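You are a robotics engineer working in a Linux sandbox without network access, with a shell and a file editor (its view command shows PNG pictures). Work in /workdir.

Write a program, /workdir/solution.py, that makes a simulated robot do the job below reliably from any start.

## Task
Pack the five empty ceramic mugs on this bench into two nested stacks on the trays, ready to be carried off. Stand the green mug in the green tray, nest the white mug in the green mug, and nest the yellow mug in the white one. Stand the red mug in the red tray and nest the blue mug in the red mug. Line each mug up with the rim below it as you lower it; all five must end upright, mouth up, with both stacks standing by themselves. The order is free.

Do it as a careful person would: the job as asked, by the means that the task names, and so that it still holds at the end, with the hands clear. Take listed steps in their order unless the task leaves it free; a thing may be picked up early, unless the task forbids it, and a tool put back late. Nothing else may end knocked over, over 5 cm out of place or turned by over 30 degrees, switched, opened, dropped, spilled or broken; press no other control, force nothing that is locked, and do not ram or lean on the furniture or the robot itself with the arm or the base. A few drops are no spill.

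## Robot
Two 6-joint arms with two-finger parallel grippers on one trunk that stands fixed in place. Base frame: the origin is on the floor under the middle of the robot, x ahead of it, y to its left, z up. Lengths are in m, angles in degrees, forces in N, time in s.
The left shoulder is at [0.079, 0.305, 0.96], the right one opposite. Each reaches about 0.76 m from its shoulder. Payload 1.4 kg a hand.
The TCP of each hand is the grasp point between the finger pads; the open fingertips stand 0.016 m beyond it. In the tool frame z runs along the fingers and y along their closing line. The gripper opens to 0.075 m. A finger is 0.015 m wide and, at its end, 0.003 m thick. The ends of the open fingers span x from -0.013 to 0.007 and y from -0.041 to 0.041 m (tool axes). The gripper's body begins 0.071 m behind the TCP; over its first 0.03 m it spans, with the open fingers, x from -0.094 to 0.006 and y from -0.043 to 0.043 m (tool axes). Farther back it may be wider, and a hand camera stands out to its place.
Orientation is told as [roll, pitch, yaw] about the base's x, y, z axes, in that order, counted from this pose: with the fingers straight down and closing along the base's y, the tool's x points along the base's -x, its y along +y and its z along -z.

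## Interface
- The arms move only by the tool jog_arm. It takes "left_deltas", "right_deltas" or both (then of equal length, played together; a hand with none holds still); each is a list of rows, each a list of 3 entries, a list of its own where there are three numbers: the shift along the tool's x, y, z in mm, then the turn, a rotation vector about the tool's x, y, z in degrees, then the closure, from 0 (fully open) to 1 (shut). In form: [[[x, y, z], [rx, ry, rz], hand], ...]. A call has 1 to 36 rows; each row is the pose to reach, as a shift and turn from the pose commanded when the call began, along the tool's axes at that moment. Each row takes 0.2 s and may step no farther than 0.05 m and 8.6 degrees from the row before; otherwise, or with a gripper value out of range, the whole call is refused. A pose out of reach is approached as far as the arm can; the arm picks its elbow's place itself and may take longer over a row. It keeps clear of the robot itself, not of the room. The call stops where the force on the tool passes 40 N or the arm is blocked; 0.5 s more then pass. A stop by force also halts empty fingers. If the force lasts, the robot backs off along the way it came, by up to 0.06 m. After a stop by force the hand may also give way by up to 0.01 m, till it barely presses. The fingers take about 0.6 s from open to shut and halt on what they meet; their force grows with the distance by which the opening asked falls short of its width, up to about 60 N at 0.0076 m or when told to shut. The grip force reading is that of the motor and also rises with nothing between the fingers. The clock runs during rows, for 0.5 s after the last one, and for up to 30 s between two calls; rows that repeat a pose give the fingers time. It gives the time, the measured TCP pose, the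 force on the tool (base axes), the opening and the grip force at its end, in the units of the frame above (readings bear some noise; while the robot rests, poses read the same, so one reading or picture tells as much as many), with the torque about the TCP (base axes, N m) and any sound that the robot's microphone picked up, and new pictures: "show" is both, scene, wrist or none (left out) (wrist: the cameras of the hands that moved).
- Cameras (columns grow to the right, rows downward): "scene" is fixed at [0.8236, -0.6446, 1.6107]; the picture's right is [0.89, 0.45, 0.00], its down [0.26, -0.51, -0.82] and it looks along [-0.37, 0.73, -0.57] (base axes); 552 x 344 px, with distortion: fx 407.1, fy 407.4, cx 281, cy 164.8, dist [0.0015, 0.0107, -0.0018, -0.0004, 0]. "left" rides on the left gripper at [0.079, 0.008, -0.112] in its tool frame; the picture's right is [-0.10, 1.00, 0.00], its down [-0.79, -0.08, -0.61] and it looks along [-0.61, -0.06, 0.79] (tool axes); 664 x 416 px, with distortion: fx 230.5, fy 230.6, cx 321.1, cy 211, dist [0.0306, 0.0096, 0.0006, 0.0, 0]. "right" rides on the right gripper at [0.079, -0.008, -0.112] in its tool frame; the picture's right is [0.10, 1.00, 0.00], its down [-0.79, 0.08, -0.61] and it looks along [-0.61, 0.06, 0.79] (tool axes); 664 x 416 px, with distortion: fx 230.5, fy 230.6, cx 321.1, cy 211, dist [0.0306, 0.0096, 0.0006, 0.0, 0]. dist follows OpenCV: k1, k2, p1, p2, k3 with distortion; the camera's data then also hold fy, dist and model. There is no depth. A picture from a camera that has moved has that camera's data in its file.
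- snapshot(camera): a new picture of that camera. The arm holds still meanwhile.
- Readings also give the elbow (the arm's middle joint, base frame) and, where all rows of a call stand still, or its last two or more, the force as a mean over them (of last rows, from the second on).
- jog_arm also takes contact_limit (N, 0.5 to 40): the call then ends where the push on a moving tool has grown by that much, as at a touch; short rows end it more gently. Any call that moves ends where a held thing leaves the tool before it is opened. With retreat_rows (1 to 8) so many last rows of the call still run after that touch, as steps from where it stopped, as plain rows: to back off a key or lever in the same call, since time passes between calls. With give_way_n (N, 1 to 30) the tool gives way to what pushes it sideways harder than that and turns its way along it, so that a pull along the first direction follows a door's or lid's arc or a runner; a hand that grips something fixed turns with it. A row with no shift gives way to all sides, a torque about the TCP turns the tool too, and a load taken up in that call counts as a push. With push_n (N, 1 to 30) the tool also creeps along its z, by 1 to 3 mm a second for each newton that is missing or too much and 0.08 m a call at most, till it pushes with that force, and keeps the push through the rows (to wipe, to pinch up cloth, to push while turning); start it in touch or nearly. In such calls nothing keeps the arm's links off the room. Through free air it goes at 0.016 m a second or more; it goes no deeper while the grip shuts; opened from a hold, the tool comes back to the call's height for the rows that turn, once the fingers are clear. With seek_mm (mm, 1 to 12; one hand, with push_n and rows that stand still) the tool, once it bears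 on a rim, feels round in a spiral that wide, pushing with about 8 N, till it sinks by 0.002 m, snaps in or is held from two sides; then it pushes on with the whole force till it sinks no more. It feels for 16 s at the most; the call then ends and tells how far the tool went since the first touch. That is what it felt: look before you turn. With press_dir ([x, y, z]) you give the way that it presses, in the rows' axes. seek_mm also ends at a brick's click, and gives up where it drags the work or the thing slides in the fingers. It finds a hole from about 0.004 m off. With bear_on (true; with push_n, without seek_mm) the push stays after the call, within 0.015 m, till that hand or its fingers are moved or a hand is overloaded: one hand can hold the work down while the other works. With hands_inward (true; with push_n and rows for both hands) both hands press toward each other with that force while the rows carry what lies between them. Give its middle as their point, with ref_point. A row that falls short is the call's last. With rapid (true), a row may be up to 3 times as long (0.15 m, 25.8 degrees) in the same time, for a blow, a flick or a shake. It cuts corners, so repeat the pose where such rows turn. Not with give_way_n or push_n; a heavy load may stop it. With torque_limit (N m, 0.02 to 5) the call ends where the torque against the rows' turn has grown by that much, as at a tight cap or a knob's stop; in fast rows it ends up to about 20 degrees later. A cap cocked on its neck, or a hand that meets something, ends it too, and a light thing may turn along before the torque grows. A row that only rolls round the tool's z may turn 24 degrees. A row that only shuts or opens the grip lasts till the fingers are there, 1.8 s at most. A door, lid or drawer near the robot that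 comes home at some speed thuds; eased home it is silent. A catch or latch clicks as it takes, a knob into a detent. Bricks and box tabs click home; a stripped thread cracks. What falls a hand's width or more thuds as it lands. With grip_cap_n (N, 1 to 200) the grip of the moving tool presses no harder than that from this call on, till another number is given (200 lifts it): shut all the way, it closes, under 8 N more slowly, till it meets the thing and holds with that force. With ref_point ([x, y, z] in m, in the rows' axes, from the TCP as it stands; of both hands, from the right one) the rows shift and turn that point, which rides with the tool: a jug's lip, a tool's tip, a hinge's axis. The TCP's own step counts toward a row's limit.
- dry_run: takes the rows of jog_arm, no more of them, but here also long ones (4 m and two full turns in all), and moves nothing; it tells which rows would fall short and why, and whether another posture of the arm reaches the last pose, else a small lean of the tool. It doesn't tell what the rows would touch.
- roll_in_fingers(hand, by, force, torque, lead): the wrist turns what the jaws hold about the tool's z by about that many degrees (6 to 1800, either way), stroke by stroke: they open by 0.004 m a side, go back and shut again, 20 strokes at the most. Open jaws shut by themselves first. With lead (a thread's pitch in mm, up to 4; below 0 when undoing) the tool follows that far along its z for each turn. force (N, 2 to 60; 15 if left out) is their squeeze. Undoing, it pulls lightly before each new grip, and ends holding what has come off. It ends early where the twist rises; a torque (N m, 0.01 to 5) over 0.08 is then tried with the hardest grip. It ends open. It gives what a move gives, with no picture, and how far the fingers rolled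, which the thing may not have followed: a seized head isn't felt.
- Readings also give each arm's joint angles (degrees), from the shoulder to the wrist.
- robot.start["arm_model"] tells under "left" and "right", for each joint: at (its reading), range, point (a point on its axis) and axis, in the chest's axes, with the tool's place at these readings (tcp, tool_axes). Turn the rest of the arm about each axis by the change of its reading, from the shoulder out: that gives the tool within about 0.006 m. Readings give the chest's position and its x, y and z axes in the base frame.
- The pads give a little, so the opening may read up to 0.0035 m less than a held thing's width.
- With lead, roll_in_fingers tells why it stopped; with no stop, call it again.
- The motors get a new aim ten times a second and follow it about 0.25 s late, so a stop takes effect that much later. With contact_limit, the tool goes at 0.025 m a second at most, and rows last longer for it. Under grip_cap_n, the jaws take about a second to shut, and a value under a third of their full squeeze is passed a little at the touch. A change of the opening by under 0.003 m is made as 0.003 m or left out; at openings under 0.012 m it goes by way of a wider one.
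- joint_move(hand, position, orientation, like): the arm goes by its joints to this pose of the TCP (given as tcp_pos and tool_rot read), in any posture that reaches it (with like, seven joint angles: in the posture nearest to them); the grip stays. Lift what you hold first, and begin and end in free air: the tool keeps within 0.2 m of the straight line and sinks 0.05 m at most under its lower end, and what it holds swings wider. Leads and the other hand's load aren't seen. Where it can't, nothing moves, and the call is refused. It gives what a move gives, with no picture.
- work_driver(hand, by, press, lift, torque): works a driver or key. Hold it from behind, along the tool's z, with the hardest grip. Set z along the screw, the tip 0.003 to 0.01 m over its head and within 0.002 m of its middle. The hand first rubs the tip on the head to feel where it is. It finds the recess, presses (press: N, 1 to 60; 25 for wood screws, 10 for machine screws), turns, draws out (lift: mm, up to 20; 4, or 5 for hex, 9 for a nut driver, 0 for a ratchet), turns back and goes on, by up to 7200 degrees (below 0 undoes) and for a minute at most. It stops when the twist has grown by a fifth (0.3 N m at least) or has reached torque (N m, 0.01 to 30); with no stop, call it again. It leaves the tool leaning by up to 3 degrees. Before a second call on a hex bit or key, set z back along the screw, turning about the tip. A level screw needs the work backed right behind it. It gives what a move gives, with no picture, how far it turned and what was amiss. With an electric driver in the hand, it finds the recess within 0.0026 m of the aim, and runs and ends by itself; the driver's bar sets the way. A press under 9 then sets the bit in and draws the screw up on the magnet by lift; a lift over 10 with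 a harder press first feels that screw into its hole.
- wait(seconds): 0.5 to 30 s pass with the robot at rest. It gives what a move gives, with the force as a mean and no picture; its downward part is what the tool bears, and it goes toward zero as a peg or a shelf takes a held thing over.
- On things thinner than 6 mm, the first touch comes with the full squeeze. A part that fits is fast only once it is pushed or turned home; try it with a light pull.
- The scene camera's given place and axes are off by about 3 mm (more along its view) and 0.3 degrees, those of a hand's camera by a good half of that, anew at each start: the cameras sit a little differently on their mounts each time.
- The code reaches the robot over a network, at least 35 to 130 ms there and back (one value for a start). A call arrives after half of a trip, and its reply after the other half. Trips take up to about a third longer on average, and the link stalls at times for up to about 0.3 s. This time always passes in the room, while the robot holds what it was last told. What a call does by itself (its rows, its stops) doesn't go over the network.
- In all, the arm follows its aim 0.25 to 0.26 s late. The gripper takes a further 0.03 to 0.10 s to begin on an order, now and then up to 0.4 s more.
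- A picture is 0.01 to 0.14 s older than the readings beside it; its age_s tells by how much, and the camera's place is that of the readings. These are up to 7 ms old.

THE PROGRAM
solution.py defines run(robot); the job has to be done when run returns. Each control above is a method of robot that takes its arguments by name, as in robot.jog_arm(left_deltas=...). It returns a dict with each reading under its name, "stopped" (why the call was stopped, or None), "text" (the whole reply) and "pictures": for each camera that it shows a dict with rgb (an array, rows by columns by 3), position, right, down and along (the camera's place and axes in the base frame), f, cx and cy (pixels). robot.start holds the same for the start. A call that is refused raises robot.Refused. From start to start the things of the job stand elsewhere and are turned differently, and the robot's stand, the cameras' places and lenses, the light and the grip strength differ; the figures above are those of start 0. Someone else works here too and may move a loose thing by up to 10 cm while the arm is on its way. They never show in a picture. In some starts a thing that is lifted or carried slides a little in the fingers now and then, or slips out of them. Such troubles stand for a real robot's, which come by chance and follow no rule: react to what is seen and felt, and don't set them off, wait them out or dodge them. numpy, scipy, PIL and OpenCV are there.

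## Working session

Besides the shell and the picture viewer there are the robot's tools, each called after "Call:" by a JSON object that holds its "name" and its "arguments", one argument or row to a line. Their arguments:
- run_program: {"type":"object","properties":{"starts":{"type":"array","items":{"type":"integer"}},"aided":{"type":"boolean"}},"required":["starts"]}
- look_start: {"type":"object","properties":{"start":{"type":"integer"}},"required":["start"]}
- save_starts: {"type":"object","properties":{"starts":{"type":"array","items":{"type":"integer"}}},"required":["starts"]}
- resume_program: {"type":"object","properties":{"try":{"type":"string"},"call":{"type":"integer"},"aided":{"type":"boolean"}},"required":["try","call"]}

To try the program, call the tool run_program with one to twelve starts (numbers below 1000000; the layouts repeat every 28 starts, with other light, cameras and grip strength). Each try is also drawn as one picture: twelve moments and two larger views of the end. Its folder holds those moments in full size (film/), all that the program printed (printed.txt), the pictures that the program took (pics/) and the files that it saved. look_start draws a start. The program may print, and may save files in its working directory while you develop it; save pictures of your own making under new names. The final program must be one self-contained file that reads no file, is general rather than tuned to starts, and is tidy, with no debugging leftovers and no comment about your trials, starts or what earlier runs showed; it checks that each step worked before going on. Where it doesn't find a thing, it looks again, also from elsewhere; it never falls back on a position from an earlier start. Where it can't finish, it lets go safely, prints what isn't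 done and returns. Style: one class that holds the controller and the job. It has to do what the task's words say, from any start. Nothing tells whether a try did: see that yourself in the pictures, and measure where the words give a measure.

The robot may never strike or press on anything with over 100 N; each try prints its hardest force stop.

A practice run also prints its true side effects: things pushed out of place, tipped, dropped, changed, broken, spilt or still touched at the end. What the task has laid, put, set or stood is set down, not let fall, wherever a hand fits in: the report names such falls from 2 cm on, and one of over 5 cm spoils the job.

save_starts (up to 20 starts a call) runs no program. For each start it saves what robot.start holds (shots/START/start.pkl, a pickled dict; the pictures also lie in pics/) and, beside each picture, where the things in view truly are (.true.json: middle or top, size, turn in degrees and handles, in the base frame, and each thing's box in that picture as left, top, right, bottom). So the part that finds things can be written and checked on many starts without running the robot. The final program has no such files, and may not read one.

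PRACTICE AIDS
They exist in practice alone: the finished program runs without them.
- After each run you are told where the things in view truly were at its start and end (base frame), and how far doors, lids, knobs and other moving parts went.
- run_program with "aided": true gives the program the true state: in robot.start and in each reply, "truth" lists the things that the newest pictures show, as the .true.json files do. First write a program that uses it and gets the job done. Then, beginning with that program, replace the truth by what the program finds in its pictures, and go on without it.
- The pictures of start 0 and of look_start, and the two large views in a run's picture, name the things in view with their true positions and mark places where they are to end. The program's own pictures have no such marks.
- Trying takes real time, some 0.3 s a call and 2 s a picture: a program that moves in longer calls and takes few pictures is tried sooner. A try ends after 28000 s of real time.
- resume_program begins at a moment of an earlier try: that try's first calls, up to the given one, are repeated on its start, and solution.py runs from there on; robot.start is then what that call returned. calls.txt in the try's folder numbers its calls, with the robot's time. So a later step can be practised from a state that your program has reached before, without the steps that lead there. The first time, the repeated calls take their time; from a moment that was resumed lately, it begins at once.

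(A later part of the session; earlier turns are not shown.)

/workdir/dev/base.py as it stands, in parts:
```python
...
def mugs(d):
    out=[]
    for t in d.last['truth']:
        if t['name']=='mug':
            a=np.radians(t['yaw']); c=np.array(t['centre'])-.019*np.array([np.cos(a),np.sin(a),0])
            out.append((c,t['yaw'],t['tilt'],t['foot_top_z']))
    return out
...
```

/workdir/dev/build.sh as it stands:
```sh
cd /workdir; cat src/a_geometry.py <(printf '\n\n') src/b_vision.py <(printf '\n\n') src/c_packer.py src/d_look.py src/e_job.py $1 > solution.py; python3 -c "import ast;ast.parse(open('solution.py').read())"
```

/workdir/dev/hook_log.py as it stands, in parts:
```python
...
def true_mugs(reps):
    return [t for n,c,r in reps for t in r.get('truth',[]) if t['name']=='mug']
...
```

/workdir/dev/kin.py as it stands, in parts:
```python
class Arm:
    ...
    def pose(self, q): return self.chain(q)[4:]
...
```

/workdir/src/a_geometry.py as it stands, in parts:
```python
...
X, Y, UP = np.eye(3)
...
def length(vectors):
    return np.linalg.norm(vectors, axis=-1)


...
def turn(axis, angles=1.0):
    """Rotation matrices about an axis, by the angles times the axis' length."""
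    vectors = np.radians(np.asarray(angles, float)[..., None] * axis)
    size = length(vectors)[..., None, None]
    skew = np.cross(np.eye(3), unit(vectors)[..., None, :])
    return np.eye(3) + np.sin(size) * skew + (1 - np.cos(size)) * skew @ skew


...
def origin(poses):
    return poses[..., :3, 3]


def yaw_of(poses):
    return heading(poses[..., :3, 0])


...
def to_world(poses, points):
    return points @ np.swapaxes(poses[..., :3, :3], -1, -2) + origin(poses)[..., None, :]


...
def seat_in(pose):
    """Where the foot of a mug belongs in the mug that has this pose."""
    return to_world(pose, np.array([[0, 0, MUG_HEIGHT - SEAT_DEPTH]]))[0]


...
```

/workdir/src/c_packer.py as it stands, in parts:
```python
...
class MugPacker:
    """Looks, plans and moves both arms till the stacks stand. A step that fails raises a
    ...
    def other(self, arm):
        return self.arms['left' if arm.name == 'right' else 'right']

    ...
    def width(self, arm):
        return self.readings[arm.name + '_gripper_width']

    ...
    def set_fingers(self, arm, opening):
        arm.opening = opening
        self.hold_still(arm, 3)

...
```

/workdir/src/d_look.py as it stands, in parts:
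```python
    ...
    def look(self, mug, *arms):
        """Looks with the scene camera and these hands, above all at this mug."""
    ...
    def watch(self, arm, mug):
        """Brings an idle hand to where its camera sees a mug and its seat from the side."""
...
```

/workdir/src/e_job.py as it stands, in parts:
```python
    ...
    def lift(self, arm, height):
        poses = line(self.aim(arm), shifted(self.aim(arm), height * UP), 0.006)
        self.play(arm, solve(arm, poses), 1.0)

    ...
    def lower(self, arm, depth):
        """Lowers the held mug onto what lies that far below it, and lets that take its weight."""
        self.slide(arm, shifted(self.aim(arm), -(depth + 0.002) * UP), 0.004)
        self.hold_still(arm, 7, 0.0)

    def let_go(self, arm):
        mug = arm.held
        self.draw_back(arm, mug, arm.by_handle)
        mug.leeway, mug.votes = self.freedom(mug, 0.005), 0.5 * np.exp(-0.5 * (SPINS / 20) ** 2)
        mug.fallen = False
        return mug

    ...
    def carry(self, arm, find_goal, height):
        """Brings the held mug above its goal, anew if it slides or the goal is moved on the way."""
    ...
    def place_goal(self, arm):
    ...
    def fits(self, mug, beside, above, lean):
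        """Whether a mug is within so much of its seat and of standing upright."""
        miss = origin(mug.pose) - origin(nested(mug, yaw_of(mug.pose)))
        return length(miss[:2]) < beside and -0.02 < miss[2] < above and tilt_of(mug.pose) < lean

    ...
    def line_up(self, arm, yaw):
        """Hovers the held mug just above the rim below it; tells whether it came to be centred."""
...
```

```bash
cd /workdir; cat > dev/exp_nest.py <<'EOF'
EXP=Record(n=0,v=0); EL=open('exp.txt','w')
VARIANTS=[(0,0),(.004,0),(0,1),(.004,1)]
def _rel(self,mug):
    T=true_mugs(STATE.reps); R=turn(UP,yaw_of(mug.pose))
    f=lambda m:min(T,key=lambda t:length(np.array(t['centre'])-to_world(m.pose,np.array([[.0188,0,.0475]]))[0]))
    t=f(mug); d=1000*(origin(mug.pose)-seat_in(mug.below.pose))@R
    return f"{d[0]:.1f} {d[1]:.1f} {d[2]:.1f} {np.degrees((mug.pose[:3,2]@R)[0]):.1f} {t.get('tilt',0)} {1000*(t['centre'][2]-f(mug.below)['centre'][2]):.0f}"
def _nest(self,arm):
    mug, arms = arm.held, (arm, self.other(arm))
    for attempt in range(4):
        goal = self.carry(arm, lambda: self.place_goal(arm), 0.03)
        if not attempt:
            self.watch(self.other(arm), mug); self.look(mug, *arms)
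        if self.line_up(arm, yaw_of(goal)):
            v=EXP.n%len(VARIANTS); EXP.n+=1; extra,staged=VARIANTS[v]; s=f'{v} '+_rel(self,mug)
            self.lower(arm, (origin(mug.pose) - seat_in(mug.below.pose))[2]+extra)
            self.look(mug, *arms); s+=' | '+_rel(self,mug)
            if self.fits(mug, 0.0035,.002, 4):
                if staged: self.set_fingers(arm,self.width(arm)-.0005)
                self.look(self.let_go(arm), *arms); print(s+' | '+_rel(self,mug),file=EL,flush=True)
                return
            print(s,file=EL,flush=True)
        self.lift(arm, 0.025); self.look(mug, *arms)
    raise RuntimeError('it does not sink into the mug below')
MugPacker.nest=_nest
def _next(self):
    r,b=self.mugs['red'],self.mugs['blue']
    if EXP.n>=16 or r.pose is None or b.pose is None or b.failures+r.failures>6: return None
    return b if r.placed else r
MugPacker.next_mug=_next
_settle=MugPacker.settle
MugPacker.settle=lambda self,mug: None if mug.level else _settle(self,mug)
EOF
cat dev/hook_log.py dev/exp_nest.py > /tmp/h.py; bash dev/build.sh /tmp/h.py
```

```text
(no output)
```

Call:
{"name": "run_program", "arguments": {
  "starts": [151,146,143,134,129,147],
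  "aided": true
}}

```text
start 151: the program ran to its end; ended at 1219 s after 705 calls; force stops 0; side effects: none; picture: runs/041_start151/film.png
truly, at the start (base frame, m): mug middle [0.435, 0.028, 0.927], turned 90.0 degrees; passed tray top [0.595, 0.03, 0.883], turned 0.0 degrees; mug middle [0.482, 0.29, 0.927], turned 57.0 degrees; mug middle [0.499, -0.11, 0.927], turned 3.0 degrees; mug middle [0.435, -0.268, 0.927], turned -90.0 degrees; repair tray top [0.67, -0.271, 0.883], turned -5.0 degrees; mug middle [0.604, -0.434, 0.927], turned 26.0 degrees; record bench beige drawer middle [0.555, 0.305, 0.757], slid to 0.0 (shut 0.0, open 0.34); record bench black drawer middle [0.555, -0.275, 0.757], slid to 0.0 (shut 0.0, open 0.34); velvet brush middle [0.507, 0.605, 0.896], turned -90.0 degrees; repair tray middle [0.67, -0.271, 0.895], turned -5.0 degrees; passed tray middle [0.595, 0.03, 0.895], turned 0.0 degrees; record cleaner pump button middle [0.682, 0.225, 1.014], slid to -0.0 (shut 0.0, open 0.003)
truly, at the end (base frame, m): mug middle [0.435, 0.028, 0.927], turned 90.0 degrees; passed tray top [0.595, 0.03, 0.883], turned 0.0 degrees; mug middle [0.482, 0.29, 0.927], turned 57.0 degrees; mug middle [0.499, -0.11, 0.927], turned 3.0 degrees; mug middle [0.66, -0.279, 0.931], turned -172.0 degrees; repair tray top [0.671, -0.271, 0.883], turned -5.0 degrees; mug middle [0.659, -0.278, 1.021], turned -174.0 degrees; record cleaner vacuum switch middle [0.672, 0.285, 1.022], turned to -0.0 degrees (shut 0.0, open 50.0); record cleaner pump button middle [0.682, 0.225, 1.014], slid to -0.0 (shut 0.0, open 0.003); repair tray middle [0.671, -0.271, 0.895], turned -5.0 degrees; velvet brush middle [0.507, 0.605, 0.896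], turned -90.0 degrees; record bench beige drawer middle [0.555, 0.305, 0.757], slid to 0.0 (shut 0.0, open 0.34); velvet lips middle [0.761, 0.225, 1.034], slid to -0.0 (shut 0.0, open 0.005); record cleaner motor switch middle [0.672, 0.555, 1.022], turned to -0.0 degrees (shut 0.0, open 50.0); record bench black drawer middle [0.555, -0.275, 0.757], slid to 0.0 (shut 0.0, open 0.34); passed tray middle [0.595, 0.03, 0.895], turned 0.0 degrees
truly, parts that move: record bench beige drawer slides from 0 (shut) to 340 (open) mm: 0 at the start, 0 to 0 on the way, 0 at the end; record bench black drawer slides from 0 (shut) to 340 (open) mm: 0 at the start, 0 to 0 on the way, 0 at the end; record cleaner pump button slides from 0 (shut) to 3 (open) mm: -0 at the start, -0 to -0 on the way, -0 at the end; record cleaner vacuum switch turns from 0 (shut) to 50 (open) degrees: -0 at the start, -0 to -0 on the way, -0 at the end; record cleaner motor switch turns from 0 (shut) to 50 (open) degrees: -0 at the start, -0 to -0 on the way, -0 at the end; velvet lips slides from 0 (shut) to 5 (open) mm: -0 at the start, -0 to -0 on the way, -0 at the end; suction wand turns from 0 (shut) to 85 (open) degrees: 0 at the start, 0 to 0 on the way, 0 at the end
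Not in place: green mug, white mug, yellow mug, blue mug

start 146: the program ran to its end; ended at 1453 s after 813 calls; force stops 0; side effects: none; picture: runs/041_start146/film.png
truly, at the start (base frame, m): mug middle [0.397, 0.252, 0.927], turned 180.0 degrees; passed tray top [0.6, 0.131, 0.883], turned 0.0 degrees; mug middle [0.524, 0.294, 0.927], turned -69.0 degrees; mug middle [0.452, -0.049, 0.927], turned 176.0 degrees; mug middle [0.404, -0.231, 0.927], turned -143.0 degrees; repair tray top [0.639, -0.167, 0.883], turned -93.0 degrees; mug middle [0.558, -0.339, 0.927], turned 0.0 degrees; record bench beige drawer middle [0.505, 0.555, 0.757], slid to 0.0 (shut 0.0, open 0.34); passed tray middle [0.6, 0.131, 0.895], turned 0.0 degrees; repair tray middle [0.639, -0.167, 0.895], turned -93.0 degrees; record bench black drawer middle [0.505, -0.025, 0.757], slid to 0.0 (shut 0.0, open 0.34)
truly, at the end (base frame, m): mug middle [0.397, 0.252, 0.927], turned 180.0 degrees; passed tray top [0.6, 0.131, 0.883], turned 0.0 degrees; mug middle [0.524, 0.294, 0.927], turned -69.0 degrees; mug middle [0.452, -0.049, 0.927], turned 176.0 degrees; mug middle [0.64, -0.173, 0.931], turned -155.0 degrees; repair tray top [0.64, -0.167, 0.883], turned -93.0 degrees; mug middle [0.638, -0.168, 1.023], turned -169.0 degrees; record cleaner pump button middle [0.632, 0.475, 1.014], slid to -0.0 (shut 0.0, open 0.003); record cleaner vacuum switch middle [0.622, 0.535, 1.022], turned to -0.0 degrees (shut 0.0, open 50.0); passed tray middle [0.6, 0.131, 0.895], turned 0.0 degrees; repair tray middle [0.64, -0.167, 0.895], turned -93.0 degrees; velvet lips middle [0.711, 0.475, 1.034], slid to -0.0 (shut 0.0, open 0.005); suction wand middle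 [0.75, 0.476, 1.043], turned to 0.0 degrees (shut 0.0, open 85.0)
truly, parts that move: record bench beige drawer slides from 0 (shut) to 340 (open) mm: 0 at the start, 0 to 0 on the way, 0 at the end; record bench black drawer slides from 0 (shut) to 340 (open) mm: 0 at the start, 0 to 0 on the way, 0 at the end; record cleaner pump button slides from 0 (shut) to 3 (open) mm: -0 at the start, -0 to -0 on the way, -0 at the end; record cleaner vacuum switch turns from 0 (shut) to 50 (open) degrees: -0 at the start, -0 to -0 on the way, -0 at the end; suction wand turns from 0 (shut) to 85 (open) degrees: 0 at the start, 0 to 0 on the way, 0 at the end; velvet lips slides from 0 (shut) to 5 (open) mm: -0 at the start, -0 to -0 on the way, -0 at the end
Not in place: green mug, white mug, yellow mug, blue mug

start 143: the program ran to its end; ended at 1537 s after 819 calls; force stops 0; side effects: none; picture: runs/041_start143/film.png
truly, at the start (base frame, m): mug middle [0.399, 0.224, 0.927], turned 23.0 degrees; passed tray top [0.699, 0.223, 0.883], turned -96.0 degrees; mug middle [0.507, 0.368, 0.927], turned -53.0 degrees; mug middle [0.437, 0.099, 0.927], turned 18.0 degrees; mug middle [0.474, -0.046, 0.927], turned -73.0 degrees; repair tray top [0.701, -0.036, 0.883], turned 20.0 degrees; mug middle [0.508, -0.218, 0.927], turned 93.0 degrees; record bench beige drawer middle [0.505, 0.655, 0.757], slid to 0.0 (shut 0.0, open 0.34); record bench black drawer middle [0.505, 0.075, 0.757], slid to 0.0 (shut 0.0, open 0.34); record cleaner pump button middle [0.632, 0.575, 1.014], slid to -0.0 (shut 0.0, open 0.003); passed tray middle [0.699, 0.223, 0.895], turned -96.0 degrees
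truly, at the end (base frame, m): mug middle [0.399, 0.224, 0.927], turned 23.0 degrees; passed tray top [0.699, 0.223, 0.883], turned -96.0 degrees; mug middle [0.507, 0.368, 0.927], turned -53.0 degrees; mug middle [0.437, 0.099, 0.927], turned 18.0 degrees; mug middle [0.693, -0.042, 0.931], turned -157.0 degrees; repair tray top [0.702, -0.036, 0.883], turned 20.0 degrees; mug middle [0.693, -0.042, 1.023], turned -159.0 degrees; record cleaner pump button middle [0.632, 0.575, 1.014], slid to -0.0 (shut 0.0, open 0.003); passed tray middle [0.699, 0.223, 0.895], turned -96.0 degrees; record cleaner vacuum switch middle [0.622, 0.635, 1.022], turned to -0.0 degrees (shut 0.0, open 50.0)
truly, parts that move: record bench beige drawer slides from 0 (shut) to 340 (open) mm: 0 at the start, 0 to 0 on the way, 0 at the end; record bench black drawer slides from 0 (shut) to 340 (open) mm: 0 at the start, 0 to 0 on the way, 0 at the end; record cleaner pump button slides from 0 (shut) to 3 (open) mm: -0 at the start, -0 to -0 on the way, -0 at the end; record cleaner vacuum switch turns from 0 (shut) to 50 (open) degrees: -0 at the start, -0 to -0 on the way, -0 at the end
Not in place: green mug, white mug, yellow mug, blue mug

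start 134: the program ran to its end; ended at 1529 s after 844 calls; force stops 0; side effects: none; picture: runs/041_start134/film.png
truly, at the start (base frame, m): mug middle [0.483, 0.307, 0.927], turned -111.0 degrees; passed tray top [0.722, 0.223, 0.883], turned 173.0 degrees; mug middle [0.453, 0.577, 0.927], turned 151.0 degrees; mug middle [0.528, 0.156, 0.927], turned 0.0 degrees; mug middle [0.462, -0.012, 0.927], turned 117.0 degrees; repair tray top [0.633, -0.016, 0.883], turned 87.0 degrees; mug middle [0.685, -0.263, 0.927], turned -30.0 degrees; record bench beige drawer middle [0.555, 0.505, 0.757], slid to 0.0 (shut 0.0, open 0.34); record bench black drawer middle [0.555, -0.075, 0.757], slid to 0.0 (shut 0.0, open 0.34); record cleaner pump button middle [0.682, 0.425, 1.014], slid to -0.0 (shut 0.0, open 0.003); passed tray middle [0.722, 0.223, 0.895], turned 173.0 degrees; repair tray middle [0.633, -0.016, 0.895], turned 87.0 degrees
truly, at the end (base frame, m): mug middle [0.483, 0.307, 0.927], turned -111.0 degrees; passed tray top [0.722, 0.223, 0.883], turned 173.0 degrees; mug middle [0.453, 0.577, 0.927], turned 151.0 degrees; mug middle [0.528, 0.156, 0.927], turned 0.0 degrees; mug middle [0.63, -0.03, 0.931], turned -132.0 degrees; repair tray top [0.634, -0.016, 0.883], turned 87.0 degrees; mug middle [0.625, -0.025, 1.022], turned -154.0 degrees; record cleaner pump button middle [0.682, 0.425, 1.014], slid to -0.0 (shut 0.0, open 0.003); record cleaner vacuum switch middle [0.672, 0.485, 1.022], turned to -0.0 degrees (shut 0.0, open 50.0); velvet lips middle [0.761, 0.425, 1.034], slid to -0.0 (shut 0.0, open 0.005); passed tray middle [0.722, 0.223, 0.895], turned 173.0 degrees
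truly, parts that move: record bench beige drawer slides from 0 (shut) to 340 (open) mm: 0 at the start, 0 to 0 on the way, 0 at the end; record bench black drawer slides from 0 (shut) to 340 (open) mm: 0 at the start, 0 to 0 on the way, 0 at the end; record cleaner pump button slides from 0 (shut) to 3 (open) mm: -0 at the start, -0 to -0 on the way, -0 at the end; velvet lips slides from 0 (shut) to 5 (open) mm: -0 at the start, -0 to -0 on the way, -0 at the end; record cleaner vacuum switch turns from 0 (shut) to 50 (open) degrees: -0 at the start, -0 to -0 on the way, -0 at the end; suction wand turns from 0 (shut) to 85 (open) degrees: 0 at the start, 0 to 0 on the way, 0 at the end
Not in place: green mug, white mug, yellow mug, blue mug

start 129: the program ran to its end; ended at 2270 s after 965 calls; force stops 0; side effects: none; picture: runs/041_start129/film.png
truly, at the start (base frame, m): mug middle [0.476, 0.334, 0.927], turned 87.0 degrees; passed tray top [0.709, 0.366, 0.883], turned 161.0 degrees; mug middle [0.482, 0.49, 0.927], turned 157.0 degrees; mug middle [0.47, 0.146, 0.927], turned -111.0 degrees; mug middle [0.463, -0.019, 0.927], turned -78.0 degrees; repair tray top [0.731, 0.073, 0.883], turned -76.0 degrees; mug middle [0.595, -0.264, 0.927], turned 174.0 degrees; record bench beige drawer middle [0.555, 0.605, 0.757], slid to 0.0 (shut 0.0, open 0.34); velvet brush middle [0.507, 0.905, 0.896], turned -90.0 degrees; record bench black drawer middle [0.555, 0.025, 0.757], slid to 0.0 (shut 0.0, open 0.34)
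truly, at the end (base frame, m): mug middle [0.476, 0.334, 0.927], turned 87.0 degrees; passed tray top [0.709, 0.366, 0.883], turned 161.0 degrees; mug middle [0.482, 0.49, 0.927], turned 157.0 degrees; mug middle [0.47, 0.146, 0.927], turned -111.0 degrees; mug middle [0.715, 0.046, 0.931], turned -148.0 degrees; repair tray top [0.73, 0.072, 0.883], turned -76.0 degrees; mug middle [0.715, 0.047, 1.024], turned -151.0 degrees; record cleaner pump button middle [0.682, 0.525, 1.014], slid to -0.0 (shut 0.0, open 0.003); passed tray middle [0.709, 0.366, 0.895], turned 161.0 degrees
truly, parts that move: record bench beige drawer slides from 0 (shut) to 340 (open) mm: 0 at the start, 0 to 0 on the way, 0 at the end; record bench black drawer slides from 0 (shut) to 340 (open) mm: 0 at the start, 0 to 0 on the way, 0 at the end; record cleaner pump button slides from 0 (shut) to 3 (open) mm: -0 at the start, -0 to -0 on the way, -0 at the end; record cleaner vacuum switch turns from 0 (shut) to 50 (open) degrees: -0 at the start, -0 to -0 on the way, -0 at the end; velvet lips slides from 0 (shut) to 5 (open) mm: -0 at the start, -0 to -0 on the way, -0 at the end; suction wand turns from 0 (shut) to 85 (open) degrees: 0 at the start, 0 to 0 on the way, 0 at the end
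Setback with the blue mug: it has slipped out of the fingers
Setback with the blue mug: there is no free path
Setback with the blue mug: there is no free path
Setback with the blue mug: there is no room to take it
Setback with the blue mug: there is no room to take it
Setback with the blue mug: its place cannot be reached
Not in place: green mug, white mug, yellow mug, blue mug

start 147: the program ran to its end; ended at 1378 s after 776 calls; force stops 0; side effects: none; picture: runs/041_start147/film.png
truly, at the start (base frame, m): mug middle [0.46, 0.165, 0.927], turned 79.0 degrees; passed tray top [0.666, 0.128, 0.883], turned 179.0 degrees; mug middle [0.587, 0.313, 0.927], turned -78.0 degrees; mug middle [0.452, 0.009, 0.927], turned -65.0 degrees; mug middle [0.453, -0.135, 0.927], turned 167.0 degrees; repair tray top [0.681, -0.061, 0.883], turned -176.0 degrees; mug middle [0.649, -0.422, 0.927], turned 16.0 degrees; record bench beige drawer middle [0.555, 0.455, 0.757], slid to 0.0 (shut 0.0, open 0.34); record bench black drawer middle [0.555, -0.125, 0.757], slid to 0.0 (shut 0.0, open 0.34); passed tray middle [0.666, 0.128, 0.895], turned 179.0 degrees; record cleaner pump button middle [0.682, 0.375, 1.014], slid to -0.0 (shut 0.0, open 0.003); repair tray middle [0.681, -0.061, 0.895], turned -176.0 degrees
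truly, at the end (base frame, m): mug middle [0.46, 0.165, 0.927], turned 79.0 degrees; passed tray top [0.666, 0.128, 0.883], turned 179.0 degrees; mug middle [0.587, 0.313, 0.927], turned -78.0 degrees; mug middle [0.452, 0.009, 0.927], turned -65.0 degrees; mug middle [0.677, -0.068, 0.931], turned -155.0 degrees; repair tray top [0.682, -0.061, 0.883], turned -176.0 degrees; mug middle [0.676, -0.067, 1.023], turned -158.0 degrees; record cleaner pump button middle [0.682, 0.375, 1.014], slid to -0.0 (shut 0.0, open 0.003); record cleaner vacuum switch middle [0.672, 0.435, 1.022], turned to -0.0 degrees (shut 0.0, open 50.0); velvet lips middle [0.761, 0.375, 1.034], slid to -0.0 (shut 0.0, open 0.005); passed tray middle [0.666, 0.128, 0.895], turned 179.0 degrees
truly, parts that move: record bench beige drawer slides from 0 (shut) to 340 (open) mm: 0 at the start, 0 to 0 on the way, 0 at the end; record bench black drawer slides from 0 (shut) to 340 (open) mm: 0 at the start, 0 to 0 on the way, 0 at the end; record cleaner pump button slides from 0 (shut) to 3 (open) mm: -0 at the start, -0 to -0 on the way, -0 at the end; record cleaner vacuum switch turns from 0 (shut) to 50 (open) degrees: -0 at the start, -0 to -0 on the way, -0 at the end; velvet lips slides from 0 (shut) to 5 (open) mm: -0 at the start, -0 to -0 on the way, -0 at the end; suction wand turns from 0 (shut) to 85 (open) degrees: 0 at the start, 0 to 0 on the way, 0 at the end
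Not in place: green mug, white mug, yellow mug, blue mug
```

```bash
cd /workdir && ls && for d in runs/041_start*; do echo == $d; cat $d/exp.txt; done
```

```text
dev
old
pics
runs
shots
solution.py
src
start0
== runs/041_start129
0 0.3 0.7 10.9 0.2 1 104 | 0.7 -0.4 -0.7 -0.3 1 92 | 0.7 -0.6 -0.9 -0.7 1 92
1 1.9 0.3 4.6 -1.3 3 97 | 1.4 0.3 0.1 -0.9 2 92 | 1.2 0.4 0.0 -1.2 3 93
2 1.1 0.4 7.6 0.1 1 101 | 0.7 -0.2 -0.9 -0.5 1 92 | 0.8 -0.5 -1.2 -0.8 1 92
3 1.9 -0.6 11.1 -0.3 2 103 | 0.6 0.1 -0.2 -0.3 2 92 | 0.6 -0.3 -0.5 -0.4 2 92
0 1.6 0.1 9.0 -0.2 1 102 | 1.4 0.1 -0.7 -0.1 1 92 | 0.8 -0.2 -0.7 -0.5 1 92
1 1.6 0.2 6.7 -0.2 2 100 | 0.6 -0.4 -0.7 -0.1 1 91 | 0.5 -0.4 -0.8 -0.6 2 92
2 -0.1 -0.0 6.7 0.6 0 100 | 0.8 0.0 -0.9 -0.2 1 91 | 0.3 -0.4 -1.1 0.1 1 92
3 0.4 0.9 6.8 0.4 1 99 | 0.4 0.1 -1.1 0.1 1 91 | 0.3 -0.2 -1.0 -0.0 1 92
0 0.8 -0.3 10.6 -0.1 1 103 | 0.8 -0.2 -0.2 -0.3 1 92 | 0.6 -0.1 -0.5 -0.9 2 92
1 1.4 -0.4 8.9 0.3 1 102 | 0.7 -0.1 -0.6 0.4 1 92 | 0.5 -0.4 -0.9 -0.4 1 92
2 1.0 0.2 9.0 -0.4 1 102 | 0.5 3.3 2.6 0.1 1 95
3 0.3 -0.3 14.2 0.5 1 108 | 0.1 0.1 -0.8 0.6 1 92 | 0.4 -0.5 -1.0 0.4 0 92
0 1.0 1.1 10.5 -0.6 1 104 | 0.0 3.6 1.6 -0.5 1 95
1 1.3 0.8 12.1 -0.2 1 106 | 0.4 0.0 -1.4 -0.1 0 92 | 0.5 -0.4 -1.3 -0.0 0 92
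2 1.1 -0.4 9.2 0.1 1 103 | 1.2 0.2 -1.4 -0.6 1 92 | 0.9 -0.3 -1.3 -0.8 1 92
3 1.2 -0.1 10.4 -0.1 3 103 | 0.6 0.0 -0.3 -0.4 2 93 | 1.1 -0.2 -0.5 -1.0 2 93
== runs/041_start134
0 1.4 0.2 9.3 -0.6 1 103 | 1.4 0.9 -1.1 0.2 1 91 | 1.1 0.2 -1.2 -0.1 1 92
1 0.8 -0.2 9.4 0.1 0 103 | 0.2 -0.1 -1.5 0.6 1 91 | 0.0 0.3 -2.4 1.2 1 92
2 0.4 0.7 9.8 0.3 0 103 | 0.5 0.3 -1.2 0.4 0 91 | 0.6 -0.1 -1.3 0.3 0 92
3 1.2 0.7 7.0 -0.7 1 101 | 0.5 0.3 -1.3 -0.0 1 91 | 0.7 0.3 -1.2 0.0 1 92
0 0.3 0.7 10.2 -0.5 1 104 | 1.0 0.1 -1.1 -0.1 0 92 | 1.0 -0.2 -1.1 0.3 0 92
1 1.4 0.5 8.0 -0.4 0 102 | 0.9 0.1 -1.2 0.3 1 92 | 0.3 0.1 -0.7 1.1 1 92
2 1.3 0.9 9.2 -0.1 0 103 | 0.5 -0.0 -1.4 0.5 0 91 | 0.2 0.1 -2.3 1.3 1 92
3 1.8 0.2 10.0 -0.2 1 103 | -0.4 0.0 -1.6 0.9 1 91 | -0.7 -0.2 -1.7 1.9 1 92
0 1.5 0.3 10.2 0.1 1 104 | 0.7 0.1 -1.3 0.4 1 92 | 0.3 0.4 -0.7 1.2 1 92
1 1.3 1.1 9.4 0.2 0 103 | -7.2 1.1 1.4 2.6 2 94
2 0.2 0.7 10.4 0.3 1 104 | 0.7 0.2 -2.7 0.2 1 92 | 1.1 0.0 -1.3 0.2 1 92
3 1.4 0.8 7.0 -1.1 2 101 | 0.5 0.2 -1.6 -0.6 1 92 | 1.3 -0.0 -1.5 -0.4 1 92
0 1.4 0.6 10.1 -0.3 1 104 | 0.5 0.4 -2.8 0.2 1 92 | 0.5 0.1 -2.2 0.5 1 92
1 0.9 0.7 9.6 -0.3 1 103 | -0.6 0.2 -1.4 1.3 1 92 | -1.1 0.1 -1.0 2.4 1 92
2 0.4 0.4 12.1 0.1 0 105 | 1.0 0.2 -1.1 0.3 0 92 | 0.7 0.3 -1.1 0.4 0 92
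3 1.1 0.5 6.6 -0.2 1 100 | -0.7 -0.1 -1.6 1.2 1 91 | -1.5 -0.0 -2.3 3.3 3 91
== runs/041_start143
0 1.5 -0.6 9.3 -0.6 1 103 | 0.1 0.4 -1.7 -0.2 0 92 | 0.1 0.5 -1.5 -0.3 0 92
1 0.4 0.9 7.2 -0.4 0 101 | -0.2 0.1 -1.4 0.4 0 92 | -0.3 0.1 -1.2 0.9 1 92
2 0.6 0.2 6.3 -0.1 0 100 | 0.2 0.1 -2.3 -0.1 0 92 | 0.3 0.3 -2.6 -0.3 0 92
3 0.8 -0.3 9.6 0.2 0 103 | -0.6 0.4 -2.5 0.5 1 91 | -0.6 0.4 -2.3 1.8 2 91
0 0.6 0.2 9.2 0.1 0 103 | -0.1 0.3 -1.6 0.3 0 92 | -0.2 0.3 -1.8 0.7 0 92
1 1.5 0.2 10.8 -0.1 0 105 | 0.6 0.4 -1.2 0.4 0 91 | 0.1 0.4 -2.1 0.2 0 92
2 1.8 -0.7 10.7 -0.1 0 104 | 0.4 0.3 -1.2 0.1 0 92 | 0.4 0.3 -1.3 -0.1 0 92
3 1.4 -0.5 7.7 -0.3 0 102 | -0.6 -0.1 -1.0 0.8 1 91 | -2.6 -0.0 -1.3 5.3 5 90
0 0.6 0.9 7.5 0.0 1 102 | 1.3 0.2 -1.3 -0.2 1 92 | 0.2 0.4 -1.3 -0.6 1 92
1 0.3 -0.2 11.8 -0.0 0 105 | -1.4 0.3 -1.3 0.9 1 91 | -3.0 0.6 -3.0 5.4 5 90
2 -0.0 0.1 13.4 0.5 0 107 | -0.3 0.2 -1.4 0.5 0 92 | -0.1 0.2 -2.7 0.3 0 92
3 1.1 -0.5 7.3 -0.0 1 101 | -0.4 -0.0 -1.5 0.6 0 92 | -0.0 0.0 -1.2 0.7 0 92
0 0.8 1.1 8.2 -0.2 0 102 | 0.4 -0.1 -1.4 -0.3 0 92 | 0.5 0.2 -1.3 -0.5 0 92
1 1.2 0.0 11.0 -0.2 0 105 | -0.5 0.2 -1.2 0.5 1 92 | -0.5 0.4 -1.3 1.7 2 91
2 1.3 0.6 13.3 0.1 0 107 | -0.4 0.0 -1.6 0.9 0 91 | -0.2 0.2 -1.3 2.7 2 91
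3 0.9 0.2 12.5 -0.2 1 106 | -0.5 0.3 -1.3 0.8 0 92 | -0.2 0.1 -1.4 0.8 1 92
== runs/041_start146
0 0.4 0.5 9.6 0.1 1 103 | 0.3 0.6 -2.8 0.2 1 92 | 0.2 0.3 -2.1 0.7 1 92
1 1.0 0.8 9.8 -0.3 0 103 | -0.8 0.7 -3.0 1.1 1 91 | -1.4 0.7 0.2 2.3 1 92
2 0.5 0.6 13.8 -0.6 1 107 | 0.1 0.5 -1.1 -0.5 1 91 | 0.1 0.1 -2.5 0.3 1 92
3 1.6 1.0 11.5 -0.4 1 105 | -0.1 0.5 -2.4 0.4 1 92 | -0.7 0.7 0.7 1.3 1 92
0 0.5 -0.0 10.2 -0.7 1 104 | -0.0 0.6 -2.7 0.2 1 91 | 0.0 0.2 -0.9 0.2 1 92
1 0.2 -0.6 10.1 -0.8 1 104 | -1.3 0.7 -3.0 1.1 1 91 | -0.8 0.5 -2.1 2.2 2 91
2 1.1 0.3 5.0 -0.1 1 100 | 0.5 0.6 -1.9 0.4 1 91 | -0.3 0.6 1.1 1.4 1 92
3 0.2 -0.0 9.5 -0.7 1 103 | -0.3 0.5 -1.0 0.6 0 91 | -0.2 0.2 2.4 1.1 0 92
0 0.4 0.0 10.0 0.2 1 103 | -0.3 0.3 -1.5 0.6 1 92 | -0.1 0.0 -1.9 0.5 1 92
1 1.7 -0.4 7.0 0.2 1 101 | -0.6 0.7 -2.6 1.0 1 92 | -0.3 0.1 -1.2 0.8 1 92
2 1.7 0.4 8.8 -1.9 3 103 | 1.9 0.8 -0.8 -2.2 3 93 | 1.9 0.5 -0.3 -2.2 3 93
3 0.8 -0.0 10.2 0.1 1 104 | -1.2 0.7 -2.6 1.4 1 91 | -1.2 0.4 -1.5 2.5 1 92
0 0.6 0.0 7.2 -0.6 2 102 | 0.7 0.4 -2.1 -0.7 2 92 | 1.0 -0.0 -2.5 -0.8 2 92
1 1.6 -0.5 12.5 -0.3 1 106 | -0.4 0.4 -2.5 0.7 0 91 | -0.9 0.6 0.1 1.6 0 92
2 0.2 -0.9 10.3 -0.2 1 104 | -0.2 0.3 -2.6 0.5 1 92 | -0.5 0.1 -2.0 1.2 0 92
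3 0.7 0.6 11.8 -0.1 1 105 | 0.0 0.4 -2.5 0.7 0 92 | -0.9 0.6 -0.8 2.3 0 92
== runs/041_start147
0 0.6 0.1 12.7 0.1 1 106 | -0.1 0.1 -1.1 -0.5 1 91 | -1.4 0.3 -3.3 2.9 4 91
1 0.4 0.6 7.7 -0.0 0 101 | 0.0 0.0 -3.1 0.1 0 92 | -1.0 -0.0 -1.6 2.7 1 92
2 0.8 0.6 5.0 -0.4 1 99 | 1.1 -0.2 -3.1 -0.9 1 92 | 1.0 0.1 -2.7 -1.1 1 92
3 1.6 0.5 9.5 -0.8 1 103 | -0.9 0.2 -2.5 0.6 0 92 | -2.6 0.5 -1.8 6.2 5 90
0 0.9 1.1 8.1 -0.2 1 102 | 0.2 -0.1 -2.4 0.1 1 91 | -0.8 0.0 -1.6 2.6 1 92
1 1.3 1.2 10.9 0.1 0 104 | -0.8 0.2 -1.3 1.1 1 91 | -2.7 0.3 -1.9 6.6 5 90
2 0.1 0.4 10.8 -0.3 0 104 | 0.6 -0.1 -2.6 0.0 0 92 | 0.7 -0.1 -2.0 -0.3 0 92
3 0.2 -0.2 6.8 -0.2 1 101 | 0.2 -0.2 -1.2 0.1 0 92 | -0.7 0.0 -1.3 2.7 1 92
0 0.3 -0.5 10.8 -0.2 0 104 | 0.4 -0.2 -2.4 -0.0 1 92 | 0.3 0.0 -2.8 0.9 1 92
1 1.1 0.0 5.5 -0.5 1 99 | -0.0 -0.2 -2.2 0.1 0 91 | -2.2 0.7 -1.8 5.1 4 90
2 0.7 0.8 5.0 -0.9 1 99 | 1.6 -0.3 -2.5 -1.0 1 92 | 1.3 -0.3 -0.8 -0.8 1 92
3 0.7 -0.1 11.2 -0.3 1 105 | -3.2 1.7 0.7 0.8 0 95
0 0.6 0.5 9.0 -0.2 1 103 | 0.6 -0.0 -2.8 -0.1 0 92 | 0.6 0.1 -2.7 -0.3 0 92
1 0.7 -1.0 13.5 0.1 0 107 | -0.7 0.2 -1.3 0.9 1 91 | -2.2 0.9 -1.3 5.4 5 90
2 1.0 -0.5 6.6 -0.3 1 100 | 0.8 -0.2 -2.7 -0.4 1 92 | 1.1 -0.1 -2.2 -0.9 1 92
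3 1.5 -0.4 10.4 0.0 0 104 | 0.0 0.1 -2.9 0.6 1 92 | 0.1 0.2 -3.0 1.0 1 92
== runs/041_start151
0 0.6 -0.9 10.0 0.3 0 103 | 1.0 -0.0 -1.7 0.4 1 92 | 0.5 0.2 -2.1 1.4 0 92
1 0.6 0.6 7.0 -0.5 1 101 | -3.6 1.4 1.9 0.5 0 96
2 0.1 -0.8 10.3 0.4 1 103 | 0.7 -0.4 -1.7 0.4 1 92 | 0.4 -0.4 -1.6 2.0 1 92
3 1.7 -0.6 10.0 -0.7 2 104 | -0.4 0.5 -2.3 -0.4 1 92 | -2.2 -0.0 -1.7 6.6 6 90
0 0.3 0.1 8.0 0.3 1 102 | 0.9 0.0 -2.0 -0.1 1 92 | 0.7 -0.2 -1.5 0.7 1 92
1 1.3 -0.3 10.9 0.3 1 104 | -0.8 0.6 -2.1 0.9 0 91 | -2.5 0.0 -0.2 7.5 6 90
2 0.9 -0.5 8.7 -0.0 1 102 | 0.6 0.3 -1.5 0.4 1 92 | 0.5 -0.2 -1.0 0.8 0 92
3 0.5 -0.7 9.5 -0.4 1 103 | -0.9 0.3 -1.6 0.4 0 92 | -1.6 -0.1 -0.1 6.1 5 90
0 0.4 0.7 10.6 0.3 0 104 | 0.5 -0.1 -1.7 0.5 0 92 | 0.0 -0.2 -1.6 2.2 1 92
1 1.2 1.0 9.2 -0.2 1 103 | -1.1 0.5 -1.8 0.9 0 92 | -2.0 0.9 -0.9 5.9 5 90
2 1.1 0.5 9.4 -0.1 1 103 | 0.6 -0.3 -1.6 0.3 1 92 | 0.4 -0.3 -1.7 1.0 0 92
3 1.5 -1.0 7.7 0.0 1 101 | -3.7 0.4 1.1 1.4 1 94
0 0.3 0.5 9.9 -0.3 1 103 | -1.7 2.3 1.7 0.4 1 96
1 0.5 0.1 7.2 0.1 1 101 | -0.7 0.3 -1.5 1.0 0 91 | -2.3 0.5 -1.5 5.8 5 90
2 1.0 0.7 8.0 -0.3 1 102 | 1.5 0.3 -0.9 -0.1 1 92 | 0.9 0.0 -0.9 -0.7 2 92
3 1.5 0.3 6.9 -0.1 1 101 | -0.3 0.2 -1.8 0.5 0 91 | -2.6 1.0 -1.6 5.7 5 90
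```

```bash
cd /workdir && wc -l src/* && cat dev/exp_nest.py && cat dev/build.sh
```

```text
  308 src/a_geometry.py
  354 src/b_vision.py
  459 src/c_packer.py
  308 src/d_look.py
  301 src/e_job.py
 1730 total
EXP=Record(n=0,v=0); EL=open('exp.txt','w')
VARIANTS=[(0,0),(.004,0),(0,1),(.004,1)]
def _rel(self,mug):
    T=true_mugs(STATE.reps); R=turn(UP,yaw_of(mug.pose))
    f=lambda m:min(T,key=lambda t:length(np.array(t['centre'])-to_world(m.pose,np.array([[.0188,0,.0475]]))[0]))
    t=f(mug); d=1000*(origin(mug.pose)-seat_in(mug.below.pose))@R
    return f"{d[0]:.1f} {d[1]:.1f} {d[2]:.1f} {np.degrees((mug.pose[:3,2]@R)[0]):.1f} {t.get('tilt',0)} {1000*(t['centre'][2]-f(mug.below)['centre'][2]):.0f}"
def _nest(self,arm):
    mug, arms = arm.held, (arm, self.other(arm))
    for attempt in range(4):
        goal = self.carry(arm, lambda: self.place_goal(arm), 0.03)
        if not attempt:
            self.watch(self.other(arm), mug); self.look(mug, *arms)
        if self.line_up(arm, yaw_of(goal)):
            v=EXP.n%len(VARIANTS); EXP.n+=1; extra,staged=VARIANTS[v]; s=f'{v} '+_rel(self,mug)
            self.lower(arm, (origin(mug.pose) - seat_in(mug.below.pose))[2]+extra)
            self.look(mug, *arms); s+=' | '+_rel(self,mug)
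            if self.fits(mug, 0.0035,.002, 4):
                if staged: self.set_fingers(arm,self.width(arm)-.0005)
                self.look(self.let_go(arm), *arms); print(s+' | '+_rel(self,mug),file=EL,flush=True)
                return
            print(s,file=EL,flush=True)
        self.lift(arm, 0.025); self.look(mug, *arms)
    raise RuntimeError('it does not sink into the mug below')
MugPacker.nest=_nest
def _next(self):
    r,b=self.mugs['red'],self.mugs['blue']
    if EXP.n>=16 or r.pose is None or b.pose is None or b.failures+r.failures>6: return None
    return b if r.placed else r
MugPacker.next_mug=_next
_settle=MugPacker.settle
MugPacker.settle=lambda self,mug: None if mug.level else _settle(self,mug)
cd /workdir; cat src/a_geometry.py <(printf '\n\n') src/b_vision.py <(printf '\n\n') src/c_packer.py src/d_look.py src/e_job.py $1 > solution.py; python3 -c "import ast;ast.parse(open('solution.py').read())"
```

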